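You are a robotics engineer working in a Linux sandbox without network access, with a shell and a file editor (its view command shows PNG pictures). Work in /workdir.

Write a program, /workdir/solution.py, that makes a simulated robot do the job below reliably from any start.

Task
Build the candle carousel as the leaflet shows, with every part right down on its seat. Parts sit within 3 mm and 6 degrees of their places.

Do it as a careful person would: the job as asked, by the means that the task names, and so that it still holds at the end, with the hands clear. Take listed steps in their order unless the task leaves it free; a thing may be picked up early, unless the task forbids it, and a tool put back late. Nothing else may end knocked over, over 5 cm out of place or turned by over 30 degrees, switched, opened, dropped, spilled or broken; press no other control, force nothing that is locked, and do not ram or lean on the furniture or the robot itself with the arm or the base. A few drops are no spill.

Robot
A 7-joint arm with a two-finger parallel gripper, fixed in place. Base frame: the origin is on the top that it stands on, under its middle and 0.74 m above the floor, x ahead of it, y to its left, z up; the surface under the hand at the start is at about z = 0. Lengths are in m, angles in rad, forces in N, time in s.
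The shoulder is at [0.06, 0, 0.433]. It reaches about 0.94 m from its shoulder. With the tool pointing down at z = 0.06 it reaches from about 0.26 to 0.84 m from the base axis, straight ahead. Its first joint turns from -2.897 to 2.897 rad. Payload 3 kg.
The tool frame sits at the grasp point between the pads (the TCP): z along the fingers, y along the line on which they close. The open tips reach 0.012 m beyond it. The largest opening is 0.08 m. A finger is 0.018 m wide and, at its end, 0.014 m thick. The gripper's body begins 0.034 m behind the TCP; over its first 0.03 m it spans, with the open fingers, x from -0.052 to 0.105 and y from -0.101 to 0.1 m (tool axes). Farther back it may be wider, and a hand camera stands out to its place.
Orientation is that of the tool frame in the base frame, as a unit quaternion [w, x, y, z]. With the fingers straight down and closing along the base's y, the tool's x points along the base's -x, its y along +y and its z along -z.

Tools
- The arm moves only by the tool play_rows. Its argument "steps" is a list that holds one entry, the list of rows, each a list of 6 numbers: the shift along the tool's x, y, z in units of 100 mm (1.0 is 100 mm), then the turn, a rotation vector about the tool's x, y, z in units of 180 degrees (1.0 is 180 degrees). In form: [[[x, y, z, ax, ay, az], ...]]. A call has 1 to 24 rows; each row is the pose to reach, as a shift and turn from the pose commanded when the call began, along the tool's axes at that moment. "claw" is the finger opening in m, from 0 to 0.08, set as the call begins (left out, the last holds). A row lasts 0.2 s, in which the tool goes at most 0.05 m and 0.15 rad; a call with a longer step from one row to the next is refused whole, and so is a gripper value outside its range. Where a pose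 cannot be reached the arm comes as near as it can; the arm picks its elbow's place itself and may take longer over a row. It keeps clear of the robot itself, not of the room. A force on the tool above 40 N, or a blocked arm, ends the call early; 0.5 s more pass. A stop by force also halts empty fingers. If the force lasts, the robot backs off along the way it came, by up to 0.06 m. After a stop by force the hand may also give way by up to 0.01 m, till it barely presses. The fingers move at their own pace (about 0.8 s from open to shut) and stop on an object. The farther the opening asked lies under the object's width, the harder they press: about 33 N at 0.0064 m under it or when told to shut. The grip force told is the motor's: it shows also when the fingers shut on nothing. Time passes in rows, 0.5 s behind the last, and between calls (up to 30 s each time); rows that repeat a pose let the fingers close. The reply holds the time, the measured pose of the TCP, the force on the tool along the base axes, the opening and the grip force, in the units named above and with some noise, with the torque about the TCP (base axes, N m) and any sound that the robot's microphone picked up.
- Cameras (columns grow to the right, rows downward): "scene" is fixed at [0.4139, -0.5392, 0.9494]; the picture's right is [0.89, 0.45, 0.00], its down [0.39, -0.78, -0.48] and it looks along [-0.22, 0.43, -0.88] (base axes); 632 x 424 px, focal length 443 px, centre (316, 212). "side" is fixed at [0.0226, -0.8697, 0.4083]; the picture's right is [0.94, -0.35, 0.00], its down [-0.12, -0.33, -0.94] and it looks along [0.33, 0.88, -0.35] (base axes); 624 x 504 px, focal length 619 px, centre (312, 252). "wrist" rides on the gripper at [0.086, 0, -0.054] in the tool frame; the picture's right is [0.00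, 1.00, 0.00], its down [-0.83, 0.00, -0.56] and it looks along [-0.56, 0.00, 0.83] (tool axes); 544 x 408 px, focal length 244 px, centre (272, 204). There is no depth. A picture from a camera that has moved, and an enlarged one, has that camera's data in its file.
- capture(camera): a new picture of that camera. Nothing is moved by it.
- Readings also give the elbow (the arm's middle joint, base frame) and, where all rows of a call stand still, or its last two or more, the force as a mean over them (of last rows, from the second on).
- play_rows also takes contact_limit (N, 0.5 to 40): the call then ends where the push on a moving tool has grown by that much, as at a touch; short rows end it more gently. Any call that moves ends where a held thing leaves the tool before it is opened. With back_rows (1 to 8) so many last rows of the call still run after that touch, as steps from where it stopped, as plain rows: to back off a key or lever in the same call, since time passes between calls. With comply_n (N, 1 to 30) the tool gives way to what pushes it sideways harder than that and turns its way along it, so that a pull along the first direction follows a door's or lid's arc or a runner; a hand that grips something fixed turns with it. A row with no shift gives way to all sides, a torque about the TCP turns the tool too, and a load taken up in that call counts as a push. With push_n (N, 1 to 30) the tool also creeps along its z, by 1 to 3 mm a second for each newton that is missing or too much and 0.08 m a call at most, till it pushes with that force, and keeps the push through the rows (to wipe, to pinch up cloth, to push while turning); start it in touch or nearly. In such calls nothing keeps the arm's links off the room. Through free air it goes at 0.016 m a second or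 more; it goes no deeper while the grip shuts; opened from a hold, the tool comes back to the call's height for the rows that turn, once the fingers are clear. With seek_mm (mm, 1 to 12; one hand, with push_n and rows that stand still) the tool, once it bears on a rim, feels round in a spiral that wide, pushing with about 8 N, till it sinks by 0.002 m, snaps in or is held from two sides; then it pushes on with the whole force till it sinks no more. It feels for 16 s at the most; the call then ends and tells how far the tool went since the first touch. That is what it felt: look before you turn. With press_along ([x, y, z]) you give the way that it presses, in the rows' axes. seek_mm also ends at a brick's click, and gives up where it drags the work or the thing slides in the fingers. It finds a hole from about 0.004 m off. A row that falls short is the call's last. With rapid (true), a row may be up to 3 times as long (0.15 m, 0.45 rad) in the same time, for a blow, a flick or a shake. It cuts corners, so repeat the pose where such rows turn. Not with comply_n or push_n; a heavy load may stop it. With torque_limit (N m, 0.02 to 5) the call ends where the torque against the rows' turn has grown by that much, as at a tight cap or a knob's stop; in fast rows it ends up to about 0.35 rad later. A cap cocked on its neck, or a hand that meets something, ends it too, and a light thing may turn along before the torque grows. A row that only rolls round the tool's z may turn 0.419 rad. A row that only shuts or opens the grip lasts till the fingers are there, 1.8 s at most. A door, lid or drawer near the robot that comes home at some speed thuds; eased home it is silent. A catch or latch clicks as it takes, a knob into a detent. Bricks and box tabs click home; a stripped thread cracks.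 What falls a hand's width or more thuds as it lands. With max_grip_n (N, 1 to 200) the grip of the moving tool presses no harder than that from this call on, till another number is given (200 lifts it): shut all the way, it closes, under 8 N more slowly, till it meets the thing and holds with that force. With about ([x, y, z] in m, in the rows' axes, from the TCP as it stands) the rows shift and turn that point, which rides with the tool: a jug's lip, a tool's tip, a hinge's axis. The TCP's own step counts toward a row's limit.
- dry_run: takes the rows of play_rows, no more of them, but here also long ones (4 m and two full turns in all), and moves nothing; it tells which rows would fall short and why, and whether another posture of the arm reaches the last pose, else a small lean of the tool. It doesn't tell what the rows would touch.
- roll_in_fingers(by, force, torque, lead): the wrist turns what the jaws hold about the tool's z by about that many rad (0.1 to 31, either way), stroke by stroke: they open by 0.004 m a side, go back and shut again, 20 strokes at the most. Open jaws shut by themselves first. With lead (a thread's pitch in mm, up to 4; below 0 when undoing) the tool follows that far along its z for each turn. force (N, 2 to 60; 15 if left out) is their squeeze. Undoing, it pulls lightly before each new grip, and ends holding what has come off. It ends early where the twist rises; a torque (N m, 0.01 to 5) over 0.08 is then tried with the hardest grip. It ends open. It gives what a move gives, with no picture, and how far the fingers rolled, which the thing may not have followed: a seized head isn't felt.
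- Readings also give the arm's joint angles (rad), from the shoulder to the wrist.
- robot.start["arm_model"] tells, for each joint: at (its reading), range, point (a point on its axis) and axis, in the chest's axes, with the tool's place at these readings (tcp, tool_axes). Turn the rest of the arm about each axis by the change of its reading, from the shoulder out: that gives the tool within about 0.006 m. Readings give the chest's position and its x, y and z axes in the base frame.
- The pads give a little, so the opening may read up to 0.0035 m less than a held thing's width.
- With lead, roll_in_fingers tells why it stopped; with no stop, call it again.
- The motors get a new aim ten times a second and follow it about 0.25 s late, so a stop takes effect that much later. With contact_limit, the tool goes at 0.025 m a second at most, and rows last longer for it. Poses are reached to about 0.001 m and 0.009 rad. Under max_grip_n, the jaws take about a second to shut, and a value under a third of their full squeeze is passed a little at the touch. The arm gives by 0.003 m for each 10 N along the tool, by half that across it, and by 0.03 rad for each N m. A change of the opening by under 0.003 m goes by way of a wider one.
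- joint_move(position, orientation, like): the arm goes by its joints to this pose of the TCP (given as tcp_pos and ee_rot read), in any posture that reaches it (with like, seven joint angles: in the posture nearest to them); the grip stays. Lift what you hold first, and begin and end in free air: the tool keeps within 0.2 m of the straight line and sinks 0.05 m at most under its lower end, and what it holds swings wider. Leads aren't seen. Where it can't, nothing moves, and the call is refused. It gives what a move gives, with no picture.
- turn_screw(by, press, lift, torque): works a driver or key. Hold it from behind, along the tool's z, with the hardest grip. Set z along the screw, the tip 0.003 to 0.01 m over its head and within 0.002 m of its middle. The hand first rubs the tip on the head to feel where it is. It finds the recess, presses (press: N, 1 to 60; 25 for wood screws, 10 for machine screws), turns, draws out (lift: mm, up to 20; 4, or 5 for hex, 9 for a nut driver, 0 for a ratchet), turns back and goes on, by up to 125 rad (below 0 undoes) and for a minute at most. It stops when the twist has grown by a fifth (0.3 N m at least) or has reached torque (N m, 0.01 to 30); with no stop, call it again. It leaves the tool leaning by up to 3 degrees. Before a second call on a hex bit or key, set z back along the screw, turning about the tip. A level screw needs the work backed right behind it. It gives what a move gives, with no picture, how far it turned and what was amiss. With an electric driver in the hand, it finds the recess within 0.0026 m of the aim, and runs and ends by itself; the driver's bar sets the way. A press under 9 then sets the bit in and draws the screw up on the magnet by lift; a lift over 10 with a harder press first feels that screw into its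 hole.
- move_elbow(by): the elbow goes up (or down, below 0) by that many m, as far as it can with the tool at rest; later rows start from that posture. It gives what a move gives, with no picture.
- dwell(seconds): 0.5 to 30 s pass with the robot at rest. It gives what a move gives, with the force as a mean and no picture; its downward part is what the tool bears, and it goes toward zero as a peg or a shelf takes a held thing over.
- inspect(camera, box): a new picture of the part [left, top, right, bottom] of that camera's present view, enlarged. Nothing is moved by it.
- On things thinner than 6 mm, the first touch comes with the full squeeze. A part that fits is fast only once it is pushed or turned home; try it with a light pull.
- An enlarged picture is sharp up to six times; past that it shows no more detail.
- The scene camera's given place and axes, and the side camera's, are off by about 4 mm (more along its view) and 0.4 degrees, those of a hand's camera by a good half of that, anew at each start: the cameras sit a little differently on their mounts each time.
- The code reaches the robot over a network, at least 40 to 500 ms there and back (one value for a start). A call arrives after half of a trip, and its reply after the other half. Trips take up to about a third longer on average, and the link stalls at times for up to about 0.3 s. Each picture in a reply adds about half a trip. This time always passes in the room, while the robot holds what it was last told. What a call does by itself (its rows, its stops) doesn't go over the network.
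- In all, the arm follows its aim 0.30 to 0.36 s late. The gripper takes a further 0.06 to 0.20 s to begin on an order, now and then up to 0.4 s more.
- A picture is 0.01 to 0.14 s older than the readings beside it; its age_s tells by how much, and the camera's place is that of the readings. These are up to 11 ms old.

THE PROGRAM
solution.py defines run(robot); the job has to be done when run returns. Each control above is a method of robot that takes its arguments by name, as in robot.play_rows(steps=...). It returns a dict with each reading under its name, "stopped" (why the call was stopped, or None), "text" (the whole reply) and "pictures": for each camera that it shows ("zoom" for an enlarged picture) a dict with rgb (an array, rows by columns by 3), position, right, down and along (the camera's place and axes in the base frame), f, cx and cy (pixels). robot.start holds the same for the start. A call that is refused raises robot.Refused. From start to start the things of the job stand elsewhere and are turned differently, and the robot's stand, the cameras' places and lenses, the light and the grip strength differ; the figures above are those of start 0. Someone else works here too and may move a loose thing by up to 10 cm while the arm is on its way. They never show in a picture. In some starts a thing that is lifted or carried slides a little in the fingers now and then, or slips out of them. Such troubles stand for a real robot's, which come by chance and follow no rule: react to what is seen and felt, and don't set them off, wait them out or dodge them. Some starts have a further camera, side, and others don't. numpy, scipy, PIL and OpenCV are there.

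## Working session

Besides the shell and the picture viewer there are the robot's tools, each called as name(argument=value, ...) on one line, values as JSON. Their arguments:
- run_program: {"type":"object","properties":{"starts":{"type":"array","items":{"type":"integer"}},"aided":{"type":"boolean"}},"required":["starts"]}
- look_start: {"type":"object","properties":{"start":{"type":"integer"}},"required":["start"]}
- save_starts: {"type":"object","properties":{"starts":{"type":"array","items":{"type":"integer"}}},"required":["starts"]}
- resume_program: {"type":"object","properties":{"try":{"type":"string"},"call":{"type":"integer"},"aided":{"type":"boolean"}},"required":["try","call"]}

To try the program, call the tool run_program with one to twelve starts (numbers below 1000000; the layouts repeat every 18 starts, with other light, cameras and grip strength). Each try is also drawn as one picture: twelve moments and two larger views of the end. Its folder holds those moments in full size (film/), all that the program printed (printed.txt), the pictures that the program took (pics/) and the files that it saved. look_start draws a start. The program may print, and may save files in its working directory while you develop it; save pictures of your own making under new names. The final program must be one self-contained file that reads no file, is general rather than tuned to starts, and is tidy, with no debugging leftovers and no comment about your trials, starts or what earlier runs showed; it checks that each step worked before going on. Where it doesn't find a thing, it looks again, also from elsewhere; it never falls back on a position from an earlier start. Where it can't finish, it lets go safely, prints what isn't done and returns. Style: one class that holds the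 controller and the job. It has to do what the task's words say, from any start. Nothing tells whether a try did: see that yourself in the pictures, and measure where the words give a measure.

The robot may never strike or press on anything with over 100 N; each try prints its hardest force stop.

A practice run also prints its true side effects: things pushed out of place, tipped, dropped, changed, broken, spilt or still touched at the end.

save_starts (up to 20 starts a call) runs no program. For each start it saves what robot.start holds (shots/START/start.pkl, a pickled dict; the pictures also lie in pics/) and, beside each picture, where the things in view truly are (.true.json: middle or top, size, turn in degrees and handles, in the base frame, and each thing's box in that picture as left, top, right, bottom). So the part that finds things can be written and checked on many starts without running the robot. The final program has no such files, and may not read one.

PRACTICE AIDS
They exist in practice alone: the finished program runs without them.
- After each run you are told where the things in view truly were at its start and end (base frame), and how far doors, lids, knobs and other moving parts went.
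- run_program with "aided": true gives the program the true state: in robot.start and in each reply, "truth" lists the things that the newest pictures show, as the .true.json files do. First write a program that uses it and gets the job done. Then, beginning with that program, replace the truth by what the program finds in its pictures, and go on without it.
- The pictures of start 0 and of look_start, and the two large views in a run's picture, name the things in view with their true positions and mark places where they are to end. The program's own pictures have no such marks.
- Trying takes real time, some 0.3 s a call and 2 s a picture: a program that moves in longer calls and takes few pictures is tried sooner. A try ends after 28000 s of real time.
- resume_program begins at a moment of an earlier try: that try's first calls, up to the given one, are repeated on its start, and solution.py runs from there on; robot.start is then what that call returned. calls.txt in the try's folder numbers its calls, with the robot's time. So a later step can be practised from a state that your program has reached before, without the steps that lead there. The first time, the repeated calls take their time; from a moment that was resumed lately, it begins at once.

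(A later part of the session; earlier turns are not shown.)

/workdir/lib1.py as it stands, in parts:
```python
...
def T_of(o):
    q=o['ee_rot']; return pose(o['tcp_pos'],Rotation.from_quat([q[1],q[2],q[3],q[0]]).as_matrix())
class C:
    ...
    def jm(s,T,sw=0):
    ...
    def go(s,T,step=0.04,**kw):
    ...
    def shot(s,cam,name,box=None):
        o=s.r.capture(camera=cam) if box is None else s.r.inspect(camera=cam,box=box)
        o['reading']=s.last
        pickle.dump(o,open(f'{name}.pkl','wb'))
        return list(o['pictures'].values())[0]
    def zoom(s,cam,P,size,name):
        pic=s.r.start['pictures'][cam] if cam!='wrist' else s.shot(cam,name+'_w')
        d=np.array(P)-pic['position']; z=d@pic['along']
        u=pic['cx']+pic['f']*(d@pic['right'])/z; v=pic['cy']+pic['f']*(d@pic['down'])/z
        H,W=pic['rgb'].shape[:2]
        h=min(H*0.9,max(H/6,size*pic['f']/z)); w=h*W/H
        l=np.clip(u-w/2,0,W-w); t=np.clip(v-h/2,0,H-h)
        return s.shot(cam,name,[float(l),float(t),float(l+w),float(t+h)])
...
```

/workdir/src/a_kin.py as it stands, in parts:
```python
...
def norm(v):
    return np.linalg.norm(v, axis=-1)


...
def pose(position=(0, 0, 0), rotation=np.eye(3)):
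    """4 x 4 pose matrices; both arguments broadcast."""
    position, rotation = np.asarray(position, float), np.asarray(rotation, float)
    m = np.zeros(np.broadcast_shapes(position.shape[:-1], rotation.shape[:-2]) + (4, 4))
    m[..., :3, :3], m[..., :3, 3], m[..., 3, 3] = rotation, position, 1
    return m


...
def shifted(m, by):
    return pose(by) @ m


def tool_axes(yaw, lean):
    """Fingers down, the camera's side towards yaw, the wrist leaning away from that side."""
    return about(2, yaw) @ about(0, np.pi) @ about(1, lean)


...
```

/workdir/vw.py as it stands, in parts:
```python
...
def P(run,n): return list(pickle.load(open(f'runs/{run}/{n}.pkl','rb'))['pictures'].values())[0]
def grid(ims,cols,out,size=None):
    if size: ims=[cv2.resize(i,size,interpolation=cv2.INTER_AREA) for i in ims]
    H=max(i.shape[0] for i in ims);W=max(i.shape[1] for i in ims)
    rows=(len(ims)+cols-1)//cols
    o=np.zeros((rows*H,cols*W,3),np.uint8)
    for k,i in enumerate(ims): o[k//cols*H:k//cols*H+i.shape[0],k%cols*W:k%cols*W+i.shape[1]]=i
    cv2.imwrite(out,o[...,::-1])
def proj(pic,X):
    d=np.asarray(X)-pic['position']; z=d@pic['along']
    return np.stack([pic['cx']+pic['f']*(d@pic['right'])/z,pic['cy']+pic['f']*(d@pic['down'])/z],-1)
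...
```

```bash
cd /workdir; sed -E 's/\] \[[^]]*\] \[[^]]*\] sw [-0-9.]+/]/; s/stopped in row.*(passed its limit at [0-9]+|changed by).*/STOP \1/' runs/007_start0/printed.txt | tr -s ' ' | grep -v '^jm' | awk 'NR>2' | grep -vE ' 0.(22|33) ?\] err' | cut -c1-130 | head -44; python3 -c "
from vw import *
import os
r='007_start0'
g=lambda s:[P(r,n)['rgb'] for n in s.split() if os.path.exists(f'runs/{r}/{n}.pkl')]
grid([i[::-1,::-1] for i in g(' '.join(f'leaf{k}' for k in (0,1,2,3,4,5,7,8)))],4,'v/a.png',(480,360))
grid(g('fing0 fing1 cup_s cup_u fan_s fan_u tt_s tt_u tree_s gnome_s pillar_s pillar_u'),4,'v/b.png',(480,388))
"
```

```text
go [ 0.125 -0.585 0.36 ] err mm [ 0.3 -0.2 0.2] F [-0.2, -0.4, 0.9] gap 0.0405 0.0 13.8 
go [ 0.288 -0.438 0.07 ] err mm [ 0.8 -1.9 0.1] F [0.1, 0.3, 0.7] gap 0.0405 0.0 18.3 
go [ 0.288 -0.438 0.03 ] err mm [ 0.1 -0.1 -0.3] F [0.1, -0.1, 0.1] gap 0.0405 0.1 20.0 
go [ 0.288 -0.438 0.03 ] err mm [ 0.1 0. -0.3] F [0.0, -0.9, -0.2] gap 0.0194 33.1 21.3 
go [ 0.288 -0.438 0.06 ] err mm [ 0.4 -0.2 0.1] F [0.0, -0.1, -0.8] gap 0.0194 32.6 23.5 
go [ 0.288 -0.438 0.055] err mm [-0.9 1.6 0.8] F [0.1, 0.0, -0.1] gap 0.0194 32.6 37.8 
go [ 0.288 -0.438 0.028] err mm [0.5 0.2 1.9] F [-0.8, 0.4, 3.8] gap 0.0194 32.5 40.3 
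go [ 0.288 -0.438 0.028] err mm [-0.2 0.8 0.3] F [-0.7, 0.5, 0.5] gap 0.0404 0.0 41.4 
go [ 0.352 -0.238 0.09 ] err mm [0.3 0.2 0.3] F [-0.6, 0.3, 0.0] gap 0.0404 0.1 47.1 
go [ 0.352 -0.238 0.05 ] err mm [-0.2 -0.9 12. ] F [0.2, 0.5, 0.2] gap 0.0404 0.0 48.7 STOP passed its limit at 40
go [ 0.352 -0.238 0.05 ] err mm [ 0.3 -1.2 5.5] F [-2.4, 1.2, 14.7] gap 0.0227 32.8 50.2 
go [ 0.352 -0.238 0.08 ] err mm [-0.5 0.2 -0.2] F [0.0, 0.9, -1.2] gap 0.0227 33.2 52.4 
go [ 0.352 -0.238 0.075] err mm [ 1.4 0. -0.1] F [-0.4, -0.3, -0.2] gap 0.0227 33.0 66.6 
go [ 0.352 -0.238 0.048] err mm [-0.1 -0.2 7.5] F [-0.5, 0.3, 1.2] gap 0.0227 32.9 69.1 STOP changed by
go [ 0.3519 -0.2382 0.0555] err mm [ 0. 0. -0.1] F [-0.3, 0.1, -0.3] gap 0.0407 0.1 70.2 
go [ 0.195 -0.159 0.205] err mm [ 0.5 1.1 -0.3] F [1.0, 0.3, -0.5] gap 0.0407 0.1 76.8 
go [ 0.195 -0.159 0.165] err mm [ 0.3 -0.8 -0.2] F [-0.1, -0.9, 0.1] gap 0.0407 0.1 78.3 
go [ 0.195 -0.159 0.165] err mm [ 0.2 -0.6 -0.3] F [0.4, -0.5, -0.8] gap 0.0045 33.3 79.8 
go [ 0.195 -0.159 0.195] err mm [-1. -0.3 -0.2] F [0.0, 0.4, -0.3] gap 0.0045 33.3 82.2 
go [ 0.195 -0.159 0.19 ] err mm [1.6 1.2 0. ] F [0.7, -0.2, -0.3] gap 0.0045 33.2 92.8 
go [ 0.195 -0.159 0.163] err mm [ 0.5 -0.6 2. ] F [-1.0, 0.3, 0.9] gap 0.0045 33.1 95.5 STOP changed by
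go [ 0.1955 -0.1596 0.165 ] err mm [-0.4 0.9 -0.3] F [0.4, -1.0, 0.0] gap 0.0404 0.1 96.8 
go [0.217 0.506 0.075] err mm [ 0.1 -0.2 0.2] F [0.9, 0.0, 1.1] gap 0.0404 0.0 105.3 
go [0.217 0.506 0.035] err mm [ 0.1 -0.1 0.6] F [-0.3, -0.9, -0.6] gap 0.0404 0.0 106.8 
go [0.217 0.506 0.035] err mm [-0.4 0.6 0.2] F [-0.1, 0.8, -0.6] gap 0.0222 12.9 108.9 
go [0.217 0.506 0.065] err mm [0.7 0.1 0. ] F [0.8, 0.5, -0.3] gap 0.0222 12.3 111.1 
go [0.217 0.506 0.06 ] err mm [-0.4 0.8 -0.4] F [0.4, -0.1, -0.1] gap 0.0219 16.7 132.5 
go [0.217 0.506 0.033] err mm [0.2 0. 4.9] F [-0.3, -0.4, 0.6] gap 0.0219 16.2 135.1 STOP changed by
go [0.2172 0.506 0.0379] err mm [ 0. -0.1 -0.1] F [0.3, -0.6, 0.7] gap 0.0401 0.1 136.4 
go [0.048 0.363 0.076] err mm [ 0.1 1.3 -1.4] F [1.2, 0.3, 0.8] gap 0.0401 0.0 142.3 
go [0.048 0.363 0.036] err mm [ 0.6 -0.3 -0.7] F [0.4, 0.3, 0.3] gap 0.0401 0.1 143.9 
go [0.048 0.363 0.036] err mm [0.6 0.2 1.7] F [0.6, -1.8, 8.4] gap 0.0194 13.5 146.0 
go [0.048 0.363 0.066] err mm [ 1.1 -0.2 -0.8] F [-1.2, -1.1, 0.4] gap 0.0175 13.2 148.2 
refused [ 0.125 -0.585 0.36 ] [-1.5421 0.195 0.0856 2.008 -0.0205 0.9394 -1.097 ] it found no way there; nothing moved
refused [ 0.125 -0.585 0.36 ] [-1.1376 0.0899 -0.2219 2.3843 -2.3151 0.7613 1.093 ] it found no way there; nothing moved
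go [0.048 0.363 0.061] err mm [ 0.4 0.6 -0.8] F [-0.2, -0.6, -0.2] gap 0.0174 13.2 152.8 
go [0.048 0.363 0.034] err mm [-0.2 0.1 5.6] F [-0.7, -0.5, 1.1] gap 0.0174 13.3 155.2 STOP changed by
go [0.0478 0.3631 0.0396] err mm [ 0. 0. -0.1] F [0.6, 0.0, -0.1] gap 0.0394 0.0 156.6 
go [0.37 0.281 0.155] err mm [-0.3 -2. -0.7] F [0.0, 0.2, -0.4] gap 0.0394 0.0 163.0 
go [0.37 0.281 0.115] err mm [ 0. -0.4 -0.5] F [-0.9, -0.6, -0.3] gap 0.0394 0.0 164.5 
go [0.37 0.281 0.115] err mm [-0.1 -0.4 -0.5] F [1.0, 0.3, -0.4] gap 0.016 32.7 165.8 
go [0.37 0.281 0.145] err mm [-0.3 0.1 -0.1] F [0.2, 0.6, 0.1] gap 0.016 33.1 168.2 
go [0.37 0.281 0.14 ] err mm [-2.3 -1.2 0.4] F [0.1, -0.2, -1.1] gap 0.016 33.1 185.1 
go [0.37 0.281 0.113] err mm [ 0.3 -0.1 1.5] F [0.3, 0.3, -0.1] gap 0.016 33.0 188.1 STOP changed by
```

View /workdir/v/a.png

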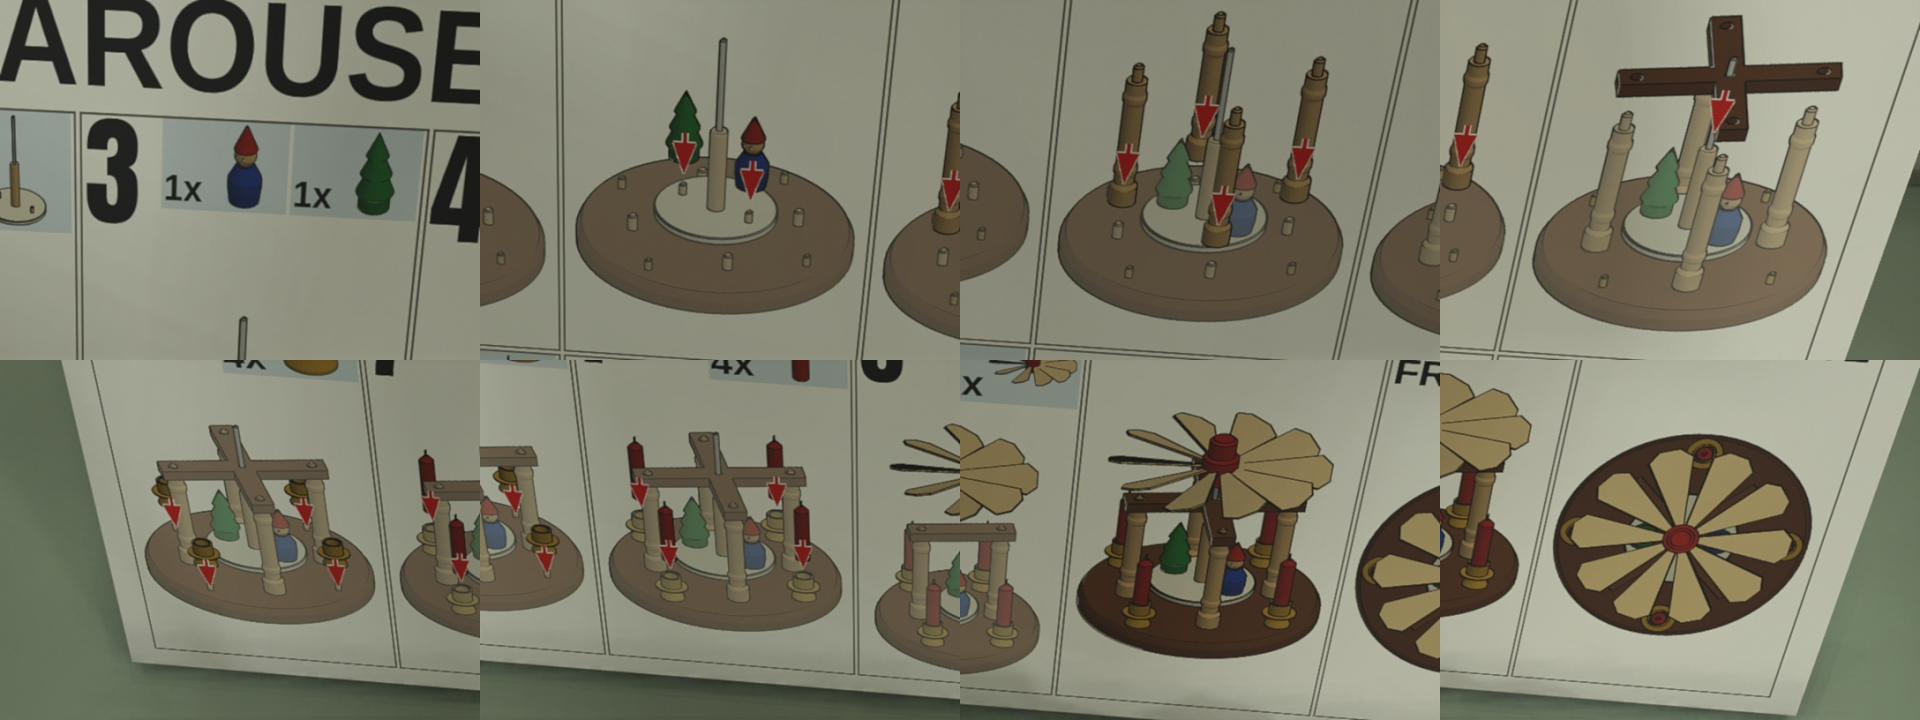

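View /workdir/v/b.png

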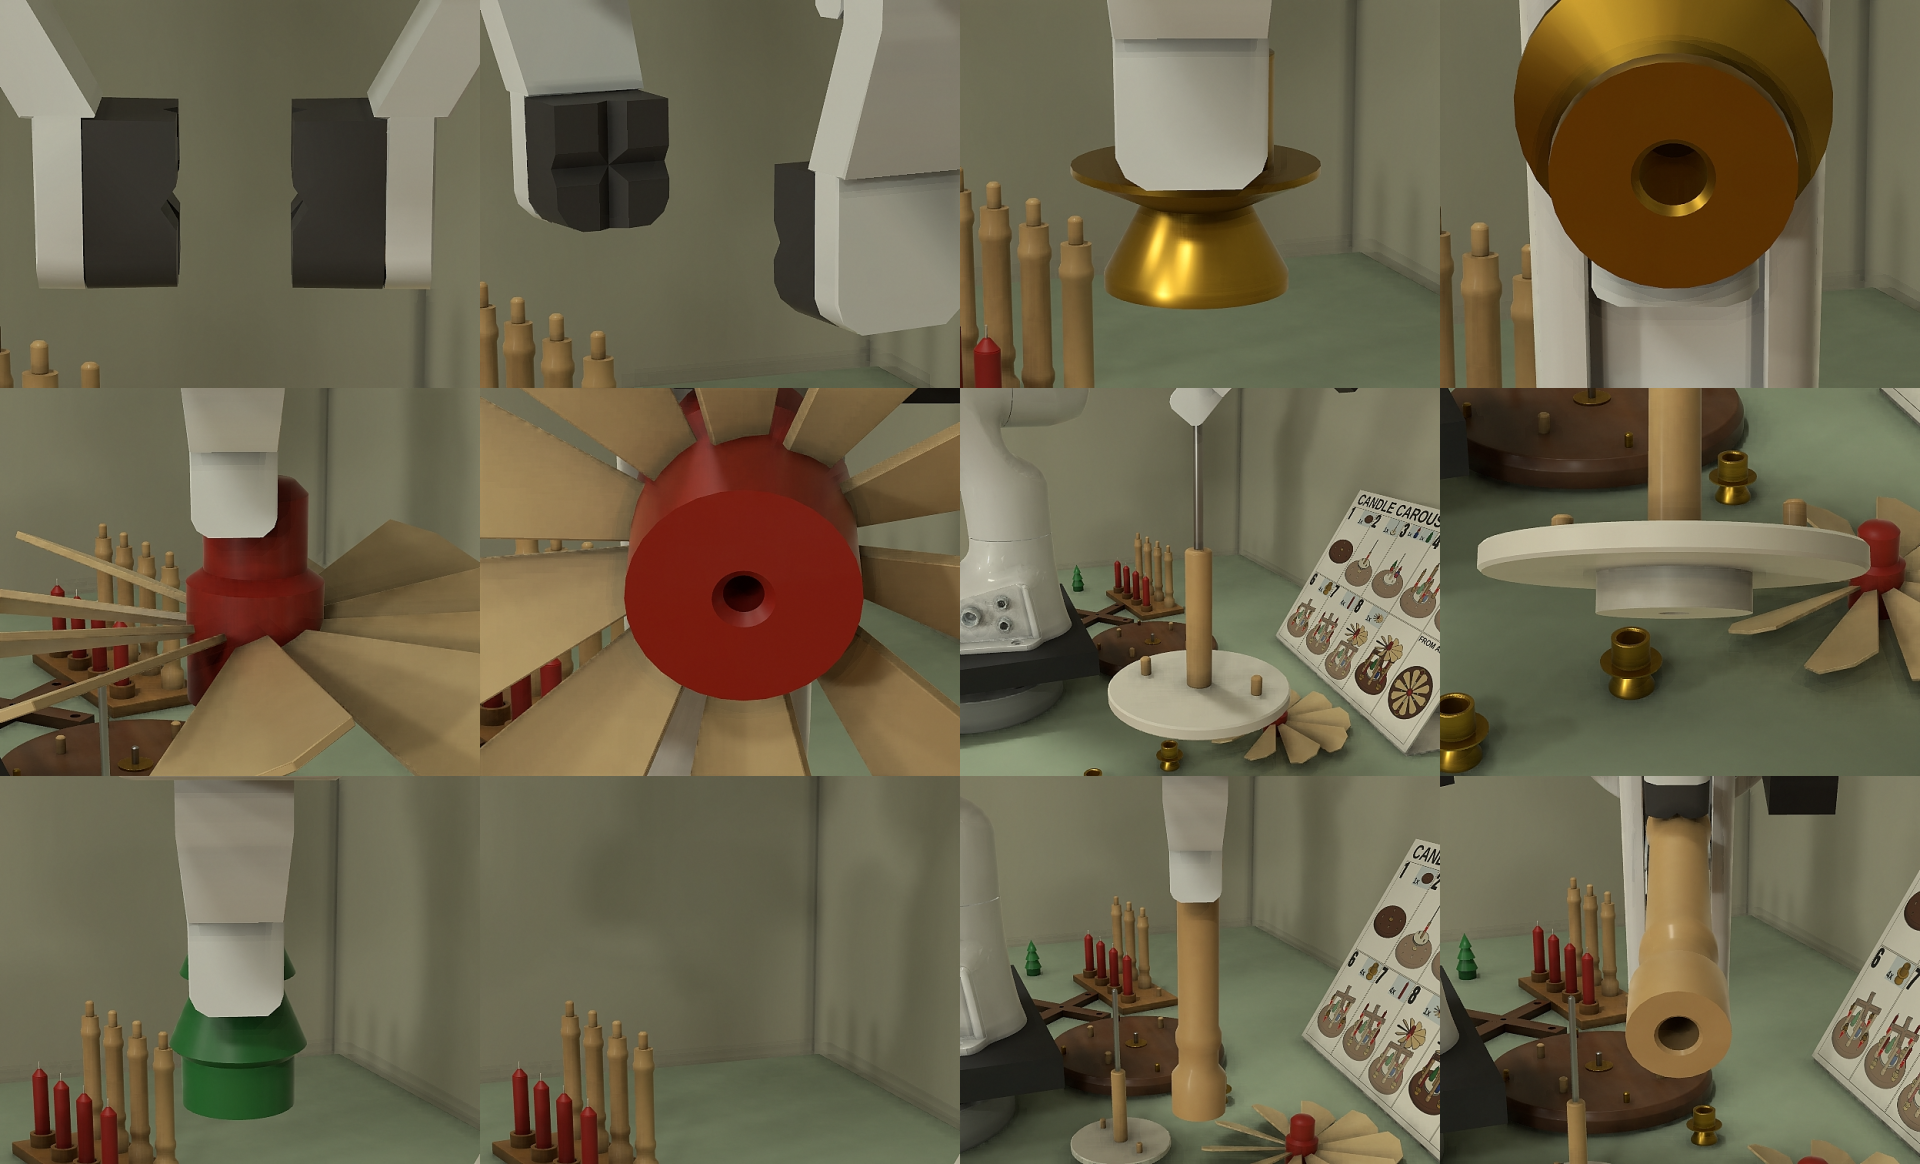

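```bash
cd /workdir; cat >> vw.py <<'EOF'
def elev(pic,P0,w,z0,z1,s,g=0.005):
    P0=np.array(P0,float); d=P0-pic['position']; e=np.array([d[1],-d[0],0]); e/=np.linalg.norm(e)
    A,Z=np.meshgrid(np.arange(-w,w,s),np.arange(z1,z0,-s))
    W=P0+A[...,None]*e+Z[...,None]*[0,0,1]
    uv=proj(pic,W).astype(np.float32)-0.5
    im=cv2.remap(pic['rgb'],uv[...,0],uv[...,1],cv2.INTER_CUBIC); o=im.copy()
    for z in np.arange(np.ceil(z0/g)*g,z1,g):
        r=int(round((z1-z)/s)); cv2.line(o,(0,r),(9999,r),(255,255,255),1); cv2.putText(im,f'{z*1000:.0f}',(0,r+4),0,0.4,(255,255,255))
    for a in np.arange(np.ceil(-w/g)*g,w,g):
        r=int(round((a+w)/s)); cv2.line(o,(r,0),(r,9999),(255,255,255),1); cv2.putText(im,f'{a*1000:.0f}',(r-6,10),0,0.35,(255,255,255))
    return cv2.addWeighted(im,0.75,o,0.25,0)
EOF
python3 -c "
from vw import *
a='005_start0';b='007_start0'
ims=[elev(P(a,'cup'),[0.288,-0.438,0],0.025,-0.015,0.045,0.00012),elev(P(b,'cup_s'),[0.125,-0.585,0.33],0.025,-0.015,0.045,0.00012),
elev(P(a,'tree'),[0.217,0.506,0],0.035,-0.015,0.07,0.00017),elev(P(b,'fan_s'),[0.129,-0.586,0.3045],0.035,-0.015,0.07,0.00017),
elev(P(a,'rack'),[0.37,0.281,0.012],0.035,-0.02,0.065,0.00017),elev(P(a,'rack'),[0.37,0.281,0.012],0.035,0.055,0.14,0.00017),elev(P(a,'rack'),[0.319,0.272,0.012],0.04,-0.015,0.085,0.0002),elev(P(a,'tt2'),[0.195,-0.159,0],0.06,-0.03,0.11,0.00029,0.01)]
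grid(ims,4,'v/a.png')
"
```

```text
(no output)
```

View /workdir/v/a.png

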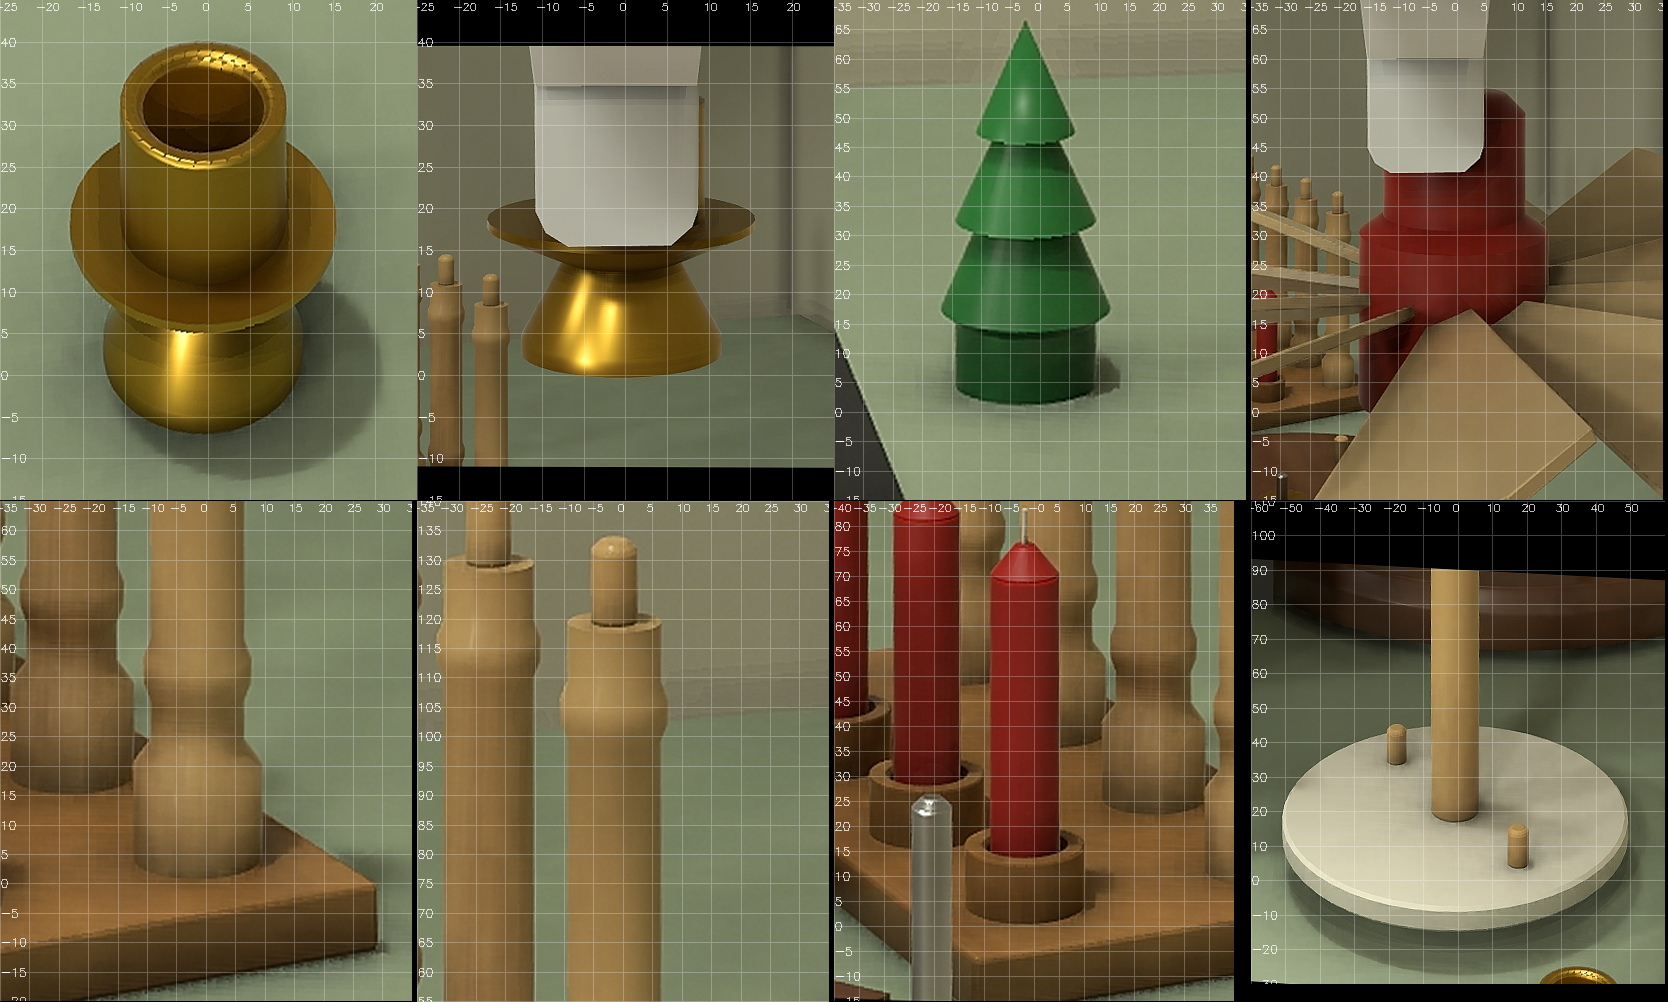

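```bash
cd /workdir; cat src/a_kin.py lib1.py - > solution.py <<'EOF'
def run(robot):
    c=C(robot); c.rep=lambda *a:None
    c.go(shifted(c.T,[0,0,0.42-c.T[2,3]]))
    pol=lambda r,a,z,l: pose([0.06+r*np.cos(a),r*np.sin(a),z],tool_axes(a+np.pi,l))
    c.jm(pol(0.38,0.3,0.42,0.2))
    k=0
    for r,l,angles in ((0.36,0.3,(90,60,30,0,-30,-60,-90)),(0.5,0.15,(-50,-15,20,55))):
        for a in np.radians(angles):
            c.jm(pol(r,a,0.42,l)); c.shot('wrist',f's{k}')
            if k in (0,6): c.shot('scene',f'sc{k}')
            k+=1
    c.go(c.T,claw=0.012); c.zoom('wrist',c.T[:3,3],0.045,'fing')
EOF
```

```text
(no output)
```

run_program(starts=[18,19,20,21,22,23], aided=true)

```text
start 18: the program ran to its end; ended at 30 s after 29 calls; force stops 0; side effects: none; picture: runs/008_start18/film.png
truly, at the start (base frame, m): carousel base middle [0.275, 0.07, 0.02], turned -90.0 degrees; turntable middle [0.195, -0.159, 0.088], turned -72.0 degrees; fir tree middle [0.217, 0.506, 0.031], turned 87.0 degrees; gnome middle [0.048, 0.363, 0.032], turned 142.0 degrees; turned pillar middle [0.346, 0.429, 0.077], turned -81.0 degrees; candle cup middle [0.199, -0.271, 0.015], turned -32.0 degrees; thin candle middle [0.294, 0.42, 0.048], turned -81.0 degrees; turned pillar middle [0.354, 0.379, 0.077], turned -81.0 degrees; candle cup middle [0.288, -0.438, 0.015], turned -4.0 degrees; thin candle middle [0.303, 0.371, 0.048], turned -81.0 degrees; turned pillar middle [0.362, 0.33, 0.077], turned -81.0 degrees; candle cup middle [0.103, -0.3, 0.015], turned -90.0 degrees; thin candle middle [0.311, 0.321, 0.048], turned -81.0 degrees; turned pillar middle [0.37, 0.281, 0.077], turned -81.0 degrees; candle cup middle [0.33, -0.079, 0.015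], turned -110.0 degrees; thin candle middle [0.319, 0.272, 0.048], turned -81.0 degrees
truly, at the end (base frame, m): carousel base middle [0.275, 0.07, 0.02], turned -90.0 degrees; turntable middle [0.195, -0.159, 0.088], turned -72.0 degrees; fir tree middle [0.217, 0.506, 0.031], turned 87.0 degrees; gnome middle [0.048, 0.363, 0.032], turned 142.0 degrees; turned pillar middle [0.346, 0.429, 0.077], turned -81.0 degrees; candle cup middle [0.199, -0.271, 0.015], turned -32.0 degrees; thin candle middle [0.294, 0.42, 0.048], turned -81.0 degrees; turned pillar middle [0.354, 0.379, 0.077], turned -81.0 degrees; candle cup middle [0.288, -0.438, 0.015], turned -4.0 degrees; thin candle middle [0.303, 0.371, 0.048], turned -81.0 degrees; turned pillar middle [0.362, 0.33, 0.077], turned -81.0 degrees; candle cup middle [0.103, -0.3, 0.015], turned -90.0 degrees; thin candle middle [0.311, 0.321, 0.048], turned -81.0 degrees; turned pillar middle [0.37, 0.281, 0.077], turned -81.0 degrees; candle cup middle [0.33, -0.079, 0.015], turned -110.0 degrees; thin candle middle [0.319, 0.272, 0.048], turned -81.0 degrees

start 19: the program ran to its end; ended at 35 s after 29 calls; force stops 0; side effects: none; picture: runs/008_start19/film.png
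truly, at the start (base frame, m): carousel base middle [0.254, -0.014, 0.02], turned -93.0 degrees; turntable middle [0.163, -0.23, 0.088], turned -56.0 degrees; fir tree middle [0.481, 0.321, 0.031], turned -58.0 degrees; gnome middle [0.191, 0.353, 0.032], turned -57.0 degrees; turned pillar middle [0.314, 0.353, 0.077], turned -64.0 degrees; candle cup middle [0.362, -0.562, 0.015], turned -171.0 degrees; thin candle middle [0.267, 0.33, 0.048], turned -64.0 degrees; turned pillar middle [0.336, 0.308, 0.077], turned -64.0 degrees; candle cup middle [0.181, -0.39, 0.015], turned 61.0 degrees; thin candle middle [0.289, 0.285, 0.048], turned -64.0 degrees; turned pillar middle [0.358, 0.263, 0.077], turned -64.0 degrees; candle cup middle [0.337, -0.495, 0.015], turned -5.0 degrees; thin candle middle [0.312, 0.24, 0.048], turned -64.0 degrees; turned pillar middle [0.38, 0.218, 0.077], turned -64.0 degrees; candle cup middle [0.413, -0.145, 0.015], turned -142.0 degrees; thin candle middle [0.334, 0.195, 0.048], turned -64.0 degrees
truly, at the end (base frame, m): carousel base middle [0.254, -0.014, 0.02], turned -93.0 degrees; turntable middle [0.163, -0.23, 0.088], turned -56.0 degrees; fir tree middle [0.481, 0.321, 0.031], turned -58.0 degrees; gnome middle [0.191, 0.353, 0.032], turned -57.0 degrees; turned pillar middle [0.314, 0.353, 0.077], turned -64.0 degrees; candle cup middle [0.362, -0.562, 0.015], turned -171.0 degrees; thin candle middle [0.267, 0.33, 0.048], turned -64.0 degrees; turned pillar middle [0.336, 0.308, 0.077], turned -64.0 degrees; candle cup middle [0.181, -0.39, 0.015], turned 61.0 degrees; thin candle middle [0.289, 0.285, 0.048], turned -64.0 degrees; turned pillar middle [0.358, 0.263, 0.077], turned -64.0 degrees; candle cup middle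 [0.337, -0.495, 0.015], turned -5.0 degrees; thin candle middle [0.312, 0.24, 0.048], turned -64.0 degrees; turned pillar middle [0.38, 0.218, 0.077], turned -64.0 degrees; candle cup middle [0.413, -0.145, 0.015], turned -142.0 degrees; thin candle middle [0.334, 0.195, 0.048], turned -64.0 degrees

start 20: the program ran to its end; ended at 32 s after 29 calls; force stops 0; side effects: none; picture: runs/008_start20/film.png
truly, at the start (base frame, m): carousel base middle [0.264, 0.09, 0.02], turned -92.0 degrees; turntable middle [0.186, -0.162, 0.088], turned -81.0 degrees; fir tree middle [0.29, 0.461, 0.031], turned -66.0 degrees; gnome middle [0.501, 0.302, 0.032], turned 102.0 degrees; turned pillar middle [0.417, 0.444, 0.077], turned -96.0 degrees; candle cup middle [0.146, -0.445, 0.015], turned 170.0 degrees; thin candle middle [0.365, 0.449, 0.048], turned -96.0 degrees; turned pillar middle [0.412, 0.394, 0.077], turned -96.0 degrees; candle cup middle [0.183, -0.279, 0.015], turned 142.0 degrees; thin candle middle [0.36, 0.4, 0.048], turned -96.0 degrees; turned pillar middle [0.406, 0.344, 0.077], turned -96.0 degrees; candle cup middle [0.02, -0.304, 0.015], turned -48.0 degrees; thin candle middle [0.355, 0.35, 0.048], turned -96.0 degrees; turned pillar middle [0.401, 0.295, 0.077], turned -96.0 degrees; candle cup middle [0.335, -0.106, 0.015], turned 25.0 degrees; thin candle middle [0.349, 0.3, 0.048], turned -96.0 degrees
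truly, at the end (base frame, m): carousel base middle [0.264, 0.09, 0.02], turned -92.0 degrees; turntable middle [0.186, -0.162, 0.088], turned -81.0 degrees; fir tree middle [0.29, 0.461, 0.031], turned -66.0 degrees; gnome middle [0.501, 0.302, 0.032], turned 102.0 degrees; turned pillar middle [0.417, 0.444, 0.077], turned -96.0 degrees; candle cup middle [0.146, -0.445, 0.015], turned 170.0 degrees; thin candle middle [0.365, 0.449, 0.048], turned -96.0 degrees; turned pillar middle [0.412, 0.394, 0.077], turned -96.0 degrees; candle cup middle [0.183, -0.279, 0.015], turned 142.0 degrees; thin candle middle [0.36, 0.4, 0.048], turned -96.0 degrees; turned pillar middle [0.406, 0.344, 0.077], turned -96.0 degrees; candle cup middle [0.02, -0.304, 0.015], turned -48.0 degrees; thin candle middle [0.355, 0.35, 0.048], turned -96.0 degrees; turned pillar middle [0.401, 0.295, 0.077], turned -96.0 degrees; candle cup middle [0.335, -0.106, 0.015], turned 25.0 degrees; thin candle middle [0.349, 0.3, 0.048], turned -96.0 degrees

start 21: the program ran to its end; ended at 30 s after 29 calls; force stops 0; side effects: none; picture: runs/008_start21/film.png
truly, at the start (base frame, m): carousel base middle [0.239, 0.09, 0.02], turned -88.0 degrees; turntable middle [0.207, -0.159, 0.088], turned -85.0 degrees; fir tree middle [0.424, 0.089, 0.031], turned -75.0 degrees; gnome middle [0.039, 0.353, 0.032], turned -93.0 degrees; turned pillar middle [0.402, 0.44, 0.077], turned -98.0 degrees; candle cup middle [0.391, 0.002, 0.015], turned 166.0 degrees; thin candle middle [0.35, 0.448, 0.048], turned -98.0 degrees; turned pillar middle [0.395, 0.391, 0.077], turned -98.0 degrees; candle cup middle [0.206, -0.289, 0.015], turned -49.0 degrees; thin candle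 middle [0.343, 0.398, 0.048], turned -98.0 degrees; turned pillar middle [0.388, 0.341, 0.077], turned -98.0 degrees; candle cup middle [0.134, -0.262, 0.015], turned -121.0 degrees; thin candle middle [0.336, 0.348, 0.048], turned -98.0 degrees; turned pillar middle [0.381, 0.292, 0.077], turned -98.0 degrees; candle cup middle [0.306, -0.111, 0.015], turned 119.0 degrees; thin candle middle [0.329, 0.299, 0.048], turned -98.0 degrees
truly, at the end (base frame, m): carousel base middle [0.239, 0.09, 0.02], turned -88.0 degrees; turntable middle [0.207, -0.159, 0.088], turned -85.0 degrees; fir tree middle [0.424, 0.089, 0.031], turned -75.0 degrees; gnome middle [0.039, 0.353, 0.032], turned -93.0 degrees; turned pillar middle [0.402, 0.44, 0.077], turned -98.0 degrees; candle cup middle [0.391, 0.002, 0.015], turned 166.0 degrees; thin candle middle [0.35, 0.448, 0.048], turned -98.0 degrees; turned pillar middle [0.395, 0.391, 0.077], turned -98.0 degrees; candle cup middle [0.206, -0.289, 0.015], turned -49.0 degrees; thin candle middle [0.343, 0.398, 0.048], turned -98.0 degrees; turned pillar middle [0.388, 0.341, 0.077], turned -98.0 degrees; candle cup middle [0.134, -0.262, 0.015], turned -121.0 degrees; thin candle middle [0.336, 0.348, 0.048], turned -98.0 degrees; turned pillar middle [0.381, 0.292, 0.077], turned -98.0 degrees; candle cup middle [0.306, -0.111, 0.015], turned 119.0 degrees; thin candle middle [0.329, 0.299, 0.048], turned -98.0 degrees

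start 22: the program ran to its end; ended at 27 s after 29 calls; force stops 0; side effects: none; picture: runs/008_start22/film.png
truly, at the start (base frame, m): carousel base middle [0.259, 0.133, 0.02], turned -86.0 degrees; turntable middle [0.209, -0.09, 0.088], turned -90.0 degrees; fir tree middle [0.322, 0.542, 0.031], turned 164.0 degrees; gnome middle [0.133, 0.529, 0.032], turned 165.0 degrees; turned pillar middle [0.403, 0.468, 0.077], turned -82.0 degrees; candle cup middle [0.19, -0.213, 0.015], turned -93.0 degrees; thin candle middle [0.351, 0.461, 0.048], turned -82.0 degrees; turned pillar middle [0.41, 0.418, 0.077], turned -82.0 degrees; candle cup middle [0.315, -0.411, 0.015], turned -148.0 degrees; thin candle middle [0.358, 0.411, 0.048], turned -82.0 degrees; turned pillar middle [0.417, 0.369, 0.077], turned -82.0 degrees; candle cup middle [0.128, -0.269, 0.015], turned -114.0 degrees; thin candle middle [0.365, 0.362, 0.048], turned -82.0 degrees; turned pillar middle [0.423, 0.319, 0.077], turned -82.0 degrees; candle cup middle [0.359, -0.085, 0.015], turned 73.0 degrees; thin candle middle [0.372, 0.312, 0.048], turned -82.0 degrees
truly, at the end (base frame, m): carousel base middle [0.259, 0.133, 0.02], turned -86.0 degrees; turntable middle [0.209, -0.09, 0.088], turned -90.0 degrees; fir tree middle [0.322, 0.542, 0.031], turned 164.0 degrees; gnome middle [0.133, 0.529, 0.032], turned 165.0 degrees; turned pillar middle [0.403, 0.468, 0.077], turned -82.0 degrees; candle cup middle [0.19, -0.213, 0.015], turned -93.0 degrees; thin candle middle [0.351, 0.461, 0.048], turned -82.0 degrees; turned pillar middle [0.41, 0.418, 0.077], turned -82.0 degrees; candle cup middle [0.315, -0.411, 0.015], turned -148.0 degrees; thin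 candle middle [0.358, 0.411, 0.048], turned -82.0 degrees; turned pillar middle [0.417, 0.369, 0.077], turned -82.0 degrees; candle cup middle [0.128, -0.269, 0.015], turned -114.0 degrees; thin candle middle [0.365, 0.362, 0.048], turned -82.0 degrees; turned pillar middle [0.423, 0.319, 0.077], turned -82.0 degrees; candle cup middle [0.359, -0.085, 0.015], turned 73.0 degrees; thin candle middle [0.372, 0.312, 0.048], turned -82.0 degrees

start 23: the program ran to its end; ended at 37 s after 29 calls; force stops 0; side effects: none; picture: runs/008_start23/film.png
truly, at the start (base frame, m): carousel base middle [0.269, 0.055, 0.02], turned -89.0 degrees; turntable middle [0.152, -0.197, 0.088], turned -41.0 degrees; gnome middle [0.439, 0.32, 0.032], turned 154.0 degrees; turned pillar middle [0.36, 0.386, 0.077], turned -89.0 degrees; candle cup middle [0.366, -0.141, 0.015], turned 10.0 degrees; thin candle middle [0.308, 0.385, 0.048], turned -89.0 degrees; turned pillar middle [0.36, 0.336, 0.077], turned -89.0 degrees; candle cup middle [0.311, -0.491, 0.015], turned -108.0 degrees; thin candle middle [0.308, 0.335, 0.048], turned -89.0 degrees; turned pillar middle [0.361, 0.286, 0.077], turned -89.0 degrees; candle cup middle [0.194, -0.361, 0.015], turned 159.0 degrees; thin candle middle [0.309, 0.285, 0.048], turned -89.0 degrees; turned pillar middle [0.361, 0.236, 0.077], turned -89.0 degrees; candle cup middle [0.421, -0.005, 0.015], turned -3.0 degrees; thin candle middle [0.309, 0.235, 0.048], turned -89.0 degrees; top cross middle [0.219, 0.235, 0.006], turned -48.0 degrees
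truly, at the end (base frame, m): carousel base middle [0.269, 0.055, 0.02], turned -89.0 degrees; turntable middle [0.152, -0.197, 0.088], turned -41.0 degrees; gnome middle [0.439, 0.32, 0.032], turned 154.0 degrees; turned pillar middle [0.36, 0.386, 0.077], turned -89.0 degrees; candle cup middle [0.366, -0.141, 0.015], turned 10.0 degrees; thin candle middle [0.308, 0.385, 0.048], turned -89.0 degrees; turned pillar middle [0.36, 0.336, 0.077], turned -89.0 degrees; candle cup middle [0.311, -0.491, 0.015], turned -108.0 degrees; thin candle middle [0.308, 0.335, 0.048], turned -89.0 degrees; turned pillar middle [0.361, 0.286, 0.077], turned -89.0 degrees; candle cup middle [0.194, -0.361, 0.015], turned 159.0 degrees; thin candle middle [0.309, 0.285, 0.048], turned -89.0 degrees; turned pillar middle [0.361, 0.236, 0.077], turned -89.0 degrees; candle cup middle [0.421, -0.005, 0.015], turned -3.0 degrees; thin candle middle [0.309, 0.235, 0.048], turned -89.0 degrees; top cross middle [0.219, 0.235, 0.006], turned -48.0 degrees
```

```bash
cd /workdir; df -h . | tail -1; cat > /tmp/t.py <<'EOF'
import sys; sys.path.insert(0,'/workdir')
from vw import *
exec(open('src/a_kin.py').read()); exec(open('lib1.py').read())
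import glob
seen={}
for st in range(18,24):
    Ms=[]
    for f in sorted(glob.glob(f'runs/008_start{st}/s*.pkl')):
        o=pickle.load(open(f,'rb'))
        for t in o['truth']: seen.setdefault(t['name'],t)
        if 'wrist' in o['pictures']:
            p=o['pictures']['wrist']; Cm=pose(p['position'],np.c_[p['right'],p['down'],p['along']])
            M=np.linalg.inv(T_of(o['reading']))@Cm; Ms.append(np.r_[M[:3,3]*1e3,M[:3,2],M[:3,0]])
    print(np.mean(Ms,0),np.std(Ms,0)[:5])
for k,v in seen.items(): print(k,v['size'],v['centre'],v['yaw'])
grid([P('008_start18',f's{k}')['rgb'] for k in (1,2,3,5)]+[P(f'008_start{s}',f's{k}')['rgb'] for s,k in ((19,1),(20,4),(21,2),(22,4))],4,'v/a.png',(480,360))
EOF
python3 /tmp/t.py
```

```text
/dev/vda        252G  1.7G   80G   3% /
[ 85.3302  -0.428  -55.6003  -0.563    0.0002   0.8265   0.0005   1.       0.0001] [0.5261 0.6653 0.2424 0.0011 0.0009]
[ 86.2864   0.495  -55.2984  -0.5623  -0.0001   0.8269  -0.0003   1.      -0.0001] [0.3693 0.5345 0.1217 0.0012 0.0009]
[ 85.9747   0.4107 -55.1899  -0.5631   0.0005   0.8264   0.001    1.       0.0001] [0.6086 0.381  0.2518 0.001  0.0013]
[ 85.2721  -0.2857 -55.8466  -0.5619  -0.0002   0.8272   0.0004   1.       0.0005] [0.5363 0.6607 0.1757 0.0008 0.001 ]
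[ 86.138    0.4112 -55.2124  -0.563    0.0002   0.8264   0.0001   1.      -0.0002] [0.4487 0.4242 0.1595 0.0007 0.0005]
[ 85.8441   0.6427 -55.3631  -0.5616  -0.0002   0.8274  -0.0005   1.      -0.0001] [0.7397 0.7243 0.3468 0.0011 0.0018]
carousel base [0.226, 0.226, 0.039] [0.275, 0.07, 0.02] -90.0
turntable [0.1, 0.1, 0.175] [0.195, -0.159, 0.088] -72.0
fir tree [0.029, 0.029, 0.062] [0.217, 0.506, 0.031] 87.0
gnome [0.027, 0.027, 0.064] [0.048, 0.363, 0.032] 142.0
turned pillar [0.022, 0.022, 0.129] [0.346, 0.429, 0.077] -81.0
candle cup [0.032, 0.032, 0.03] [0.199, -0.271, 0.015] -32.0
thin candle [0.014, 0.014, 0.072] [0.294, 0.42, 0.048] -81.0
top cross [0.162, 0.162, 0.011] [0.219, 0.235, 0.006] -48.0
```

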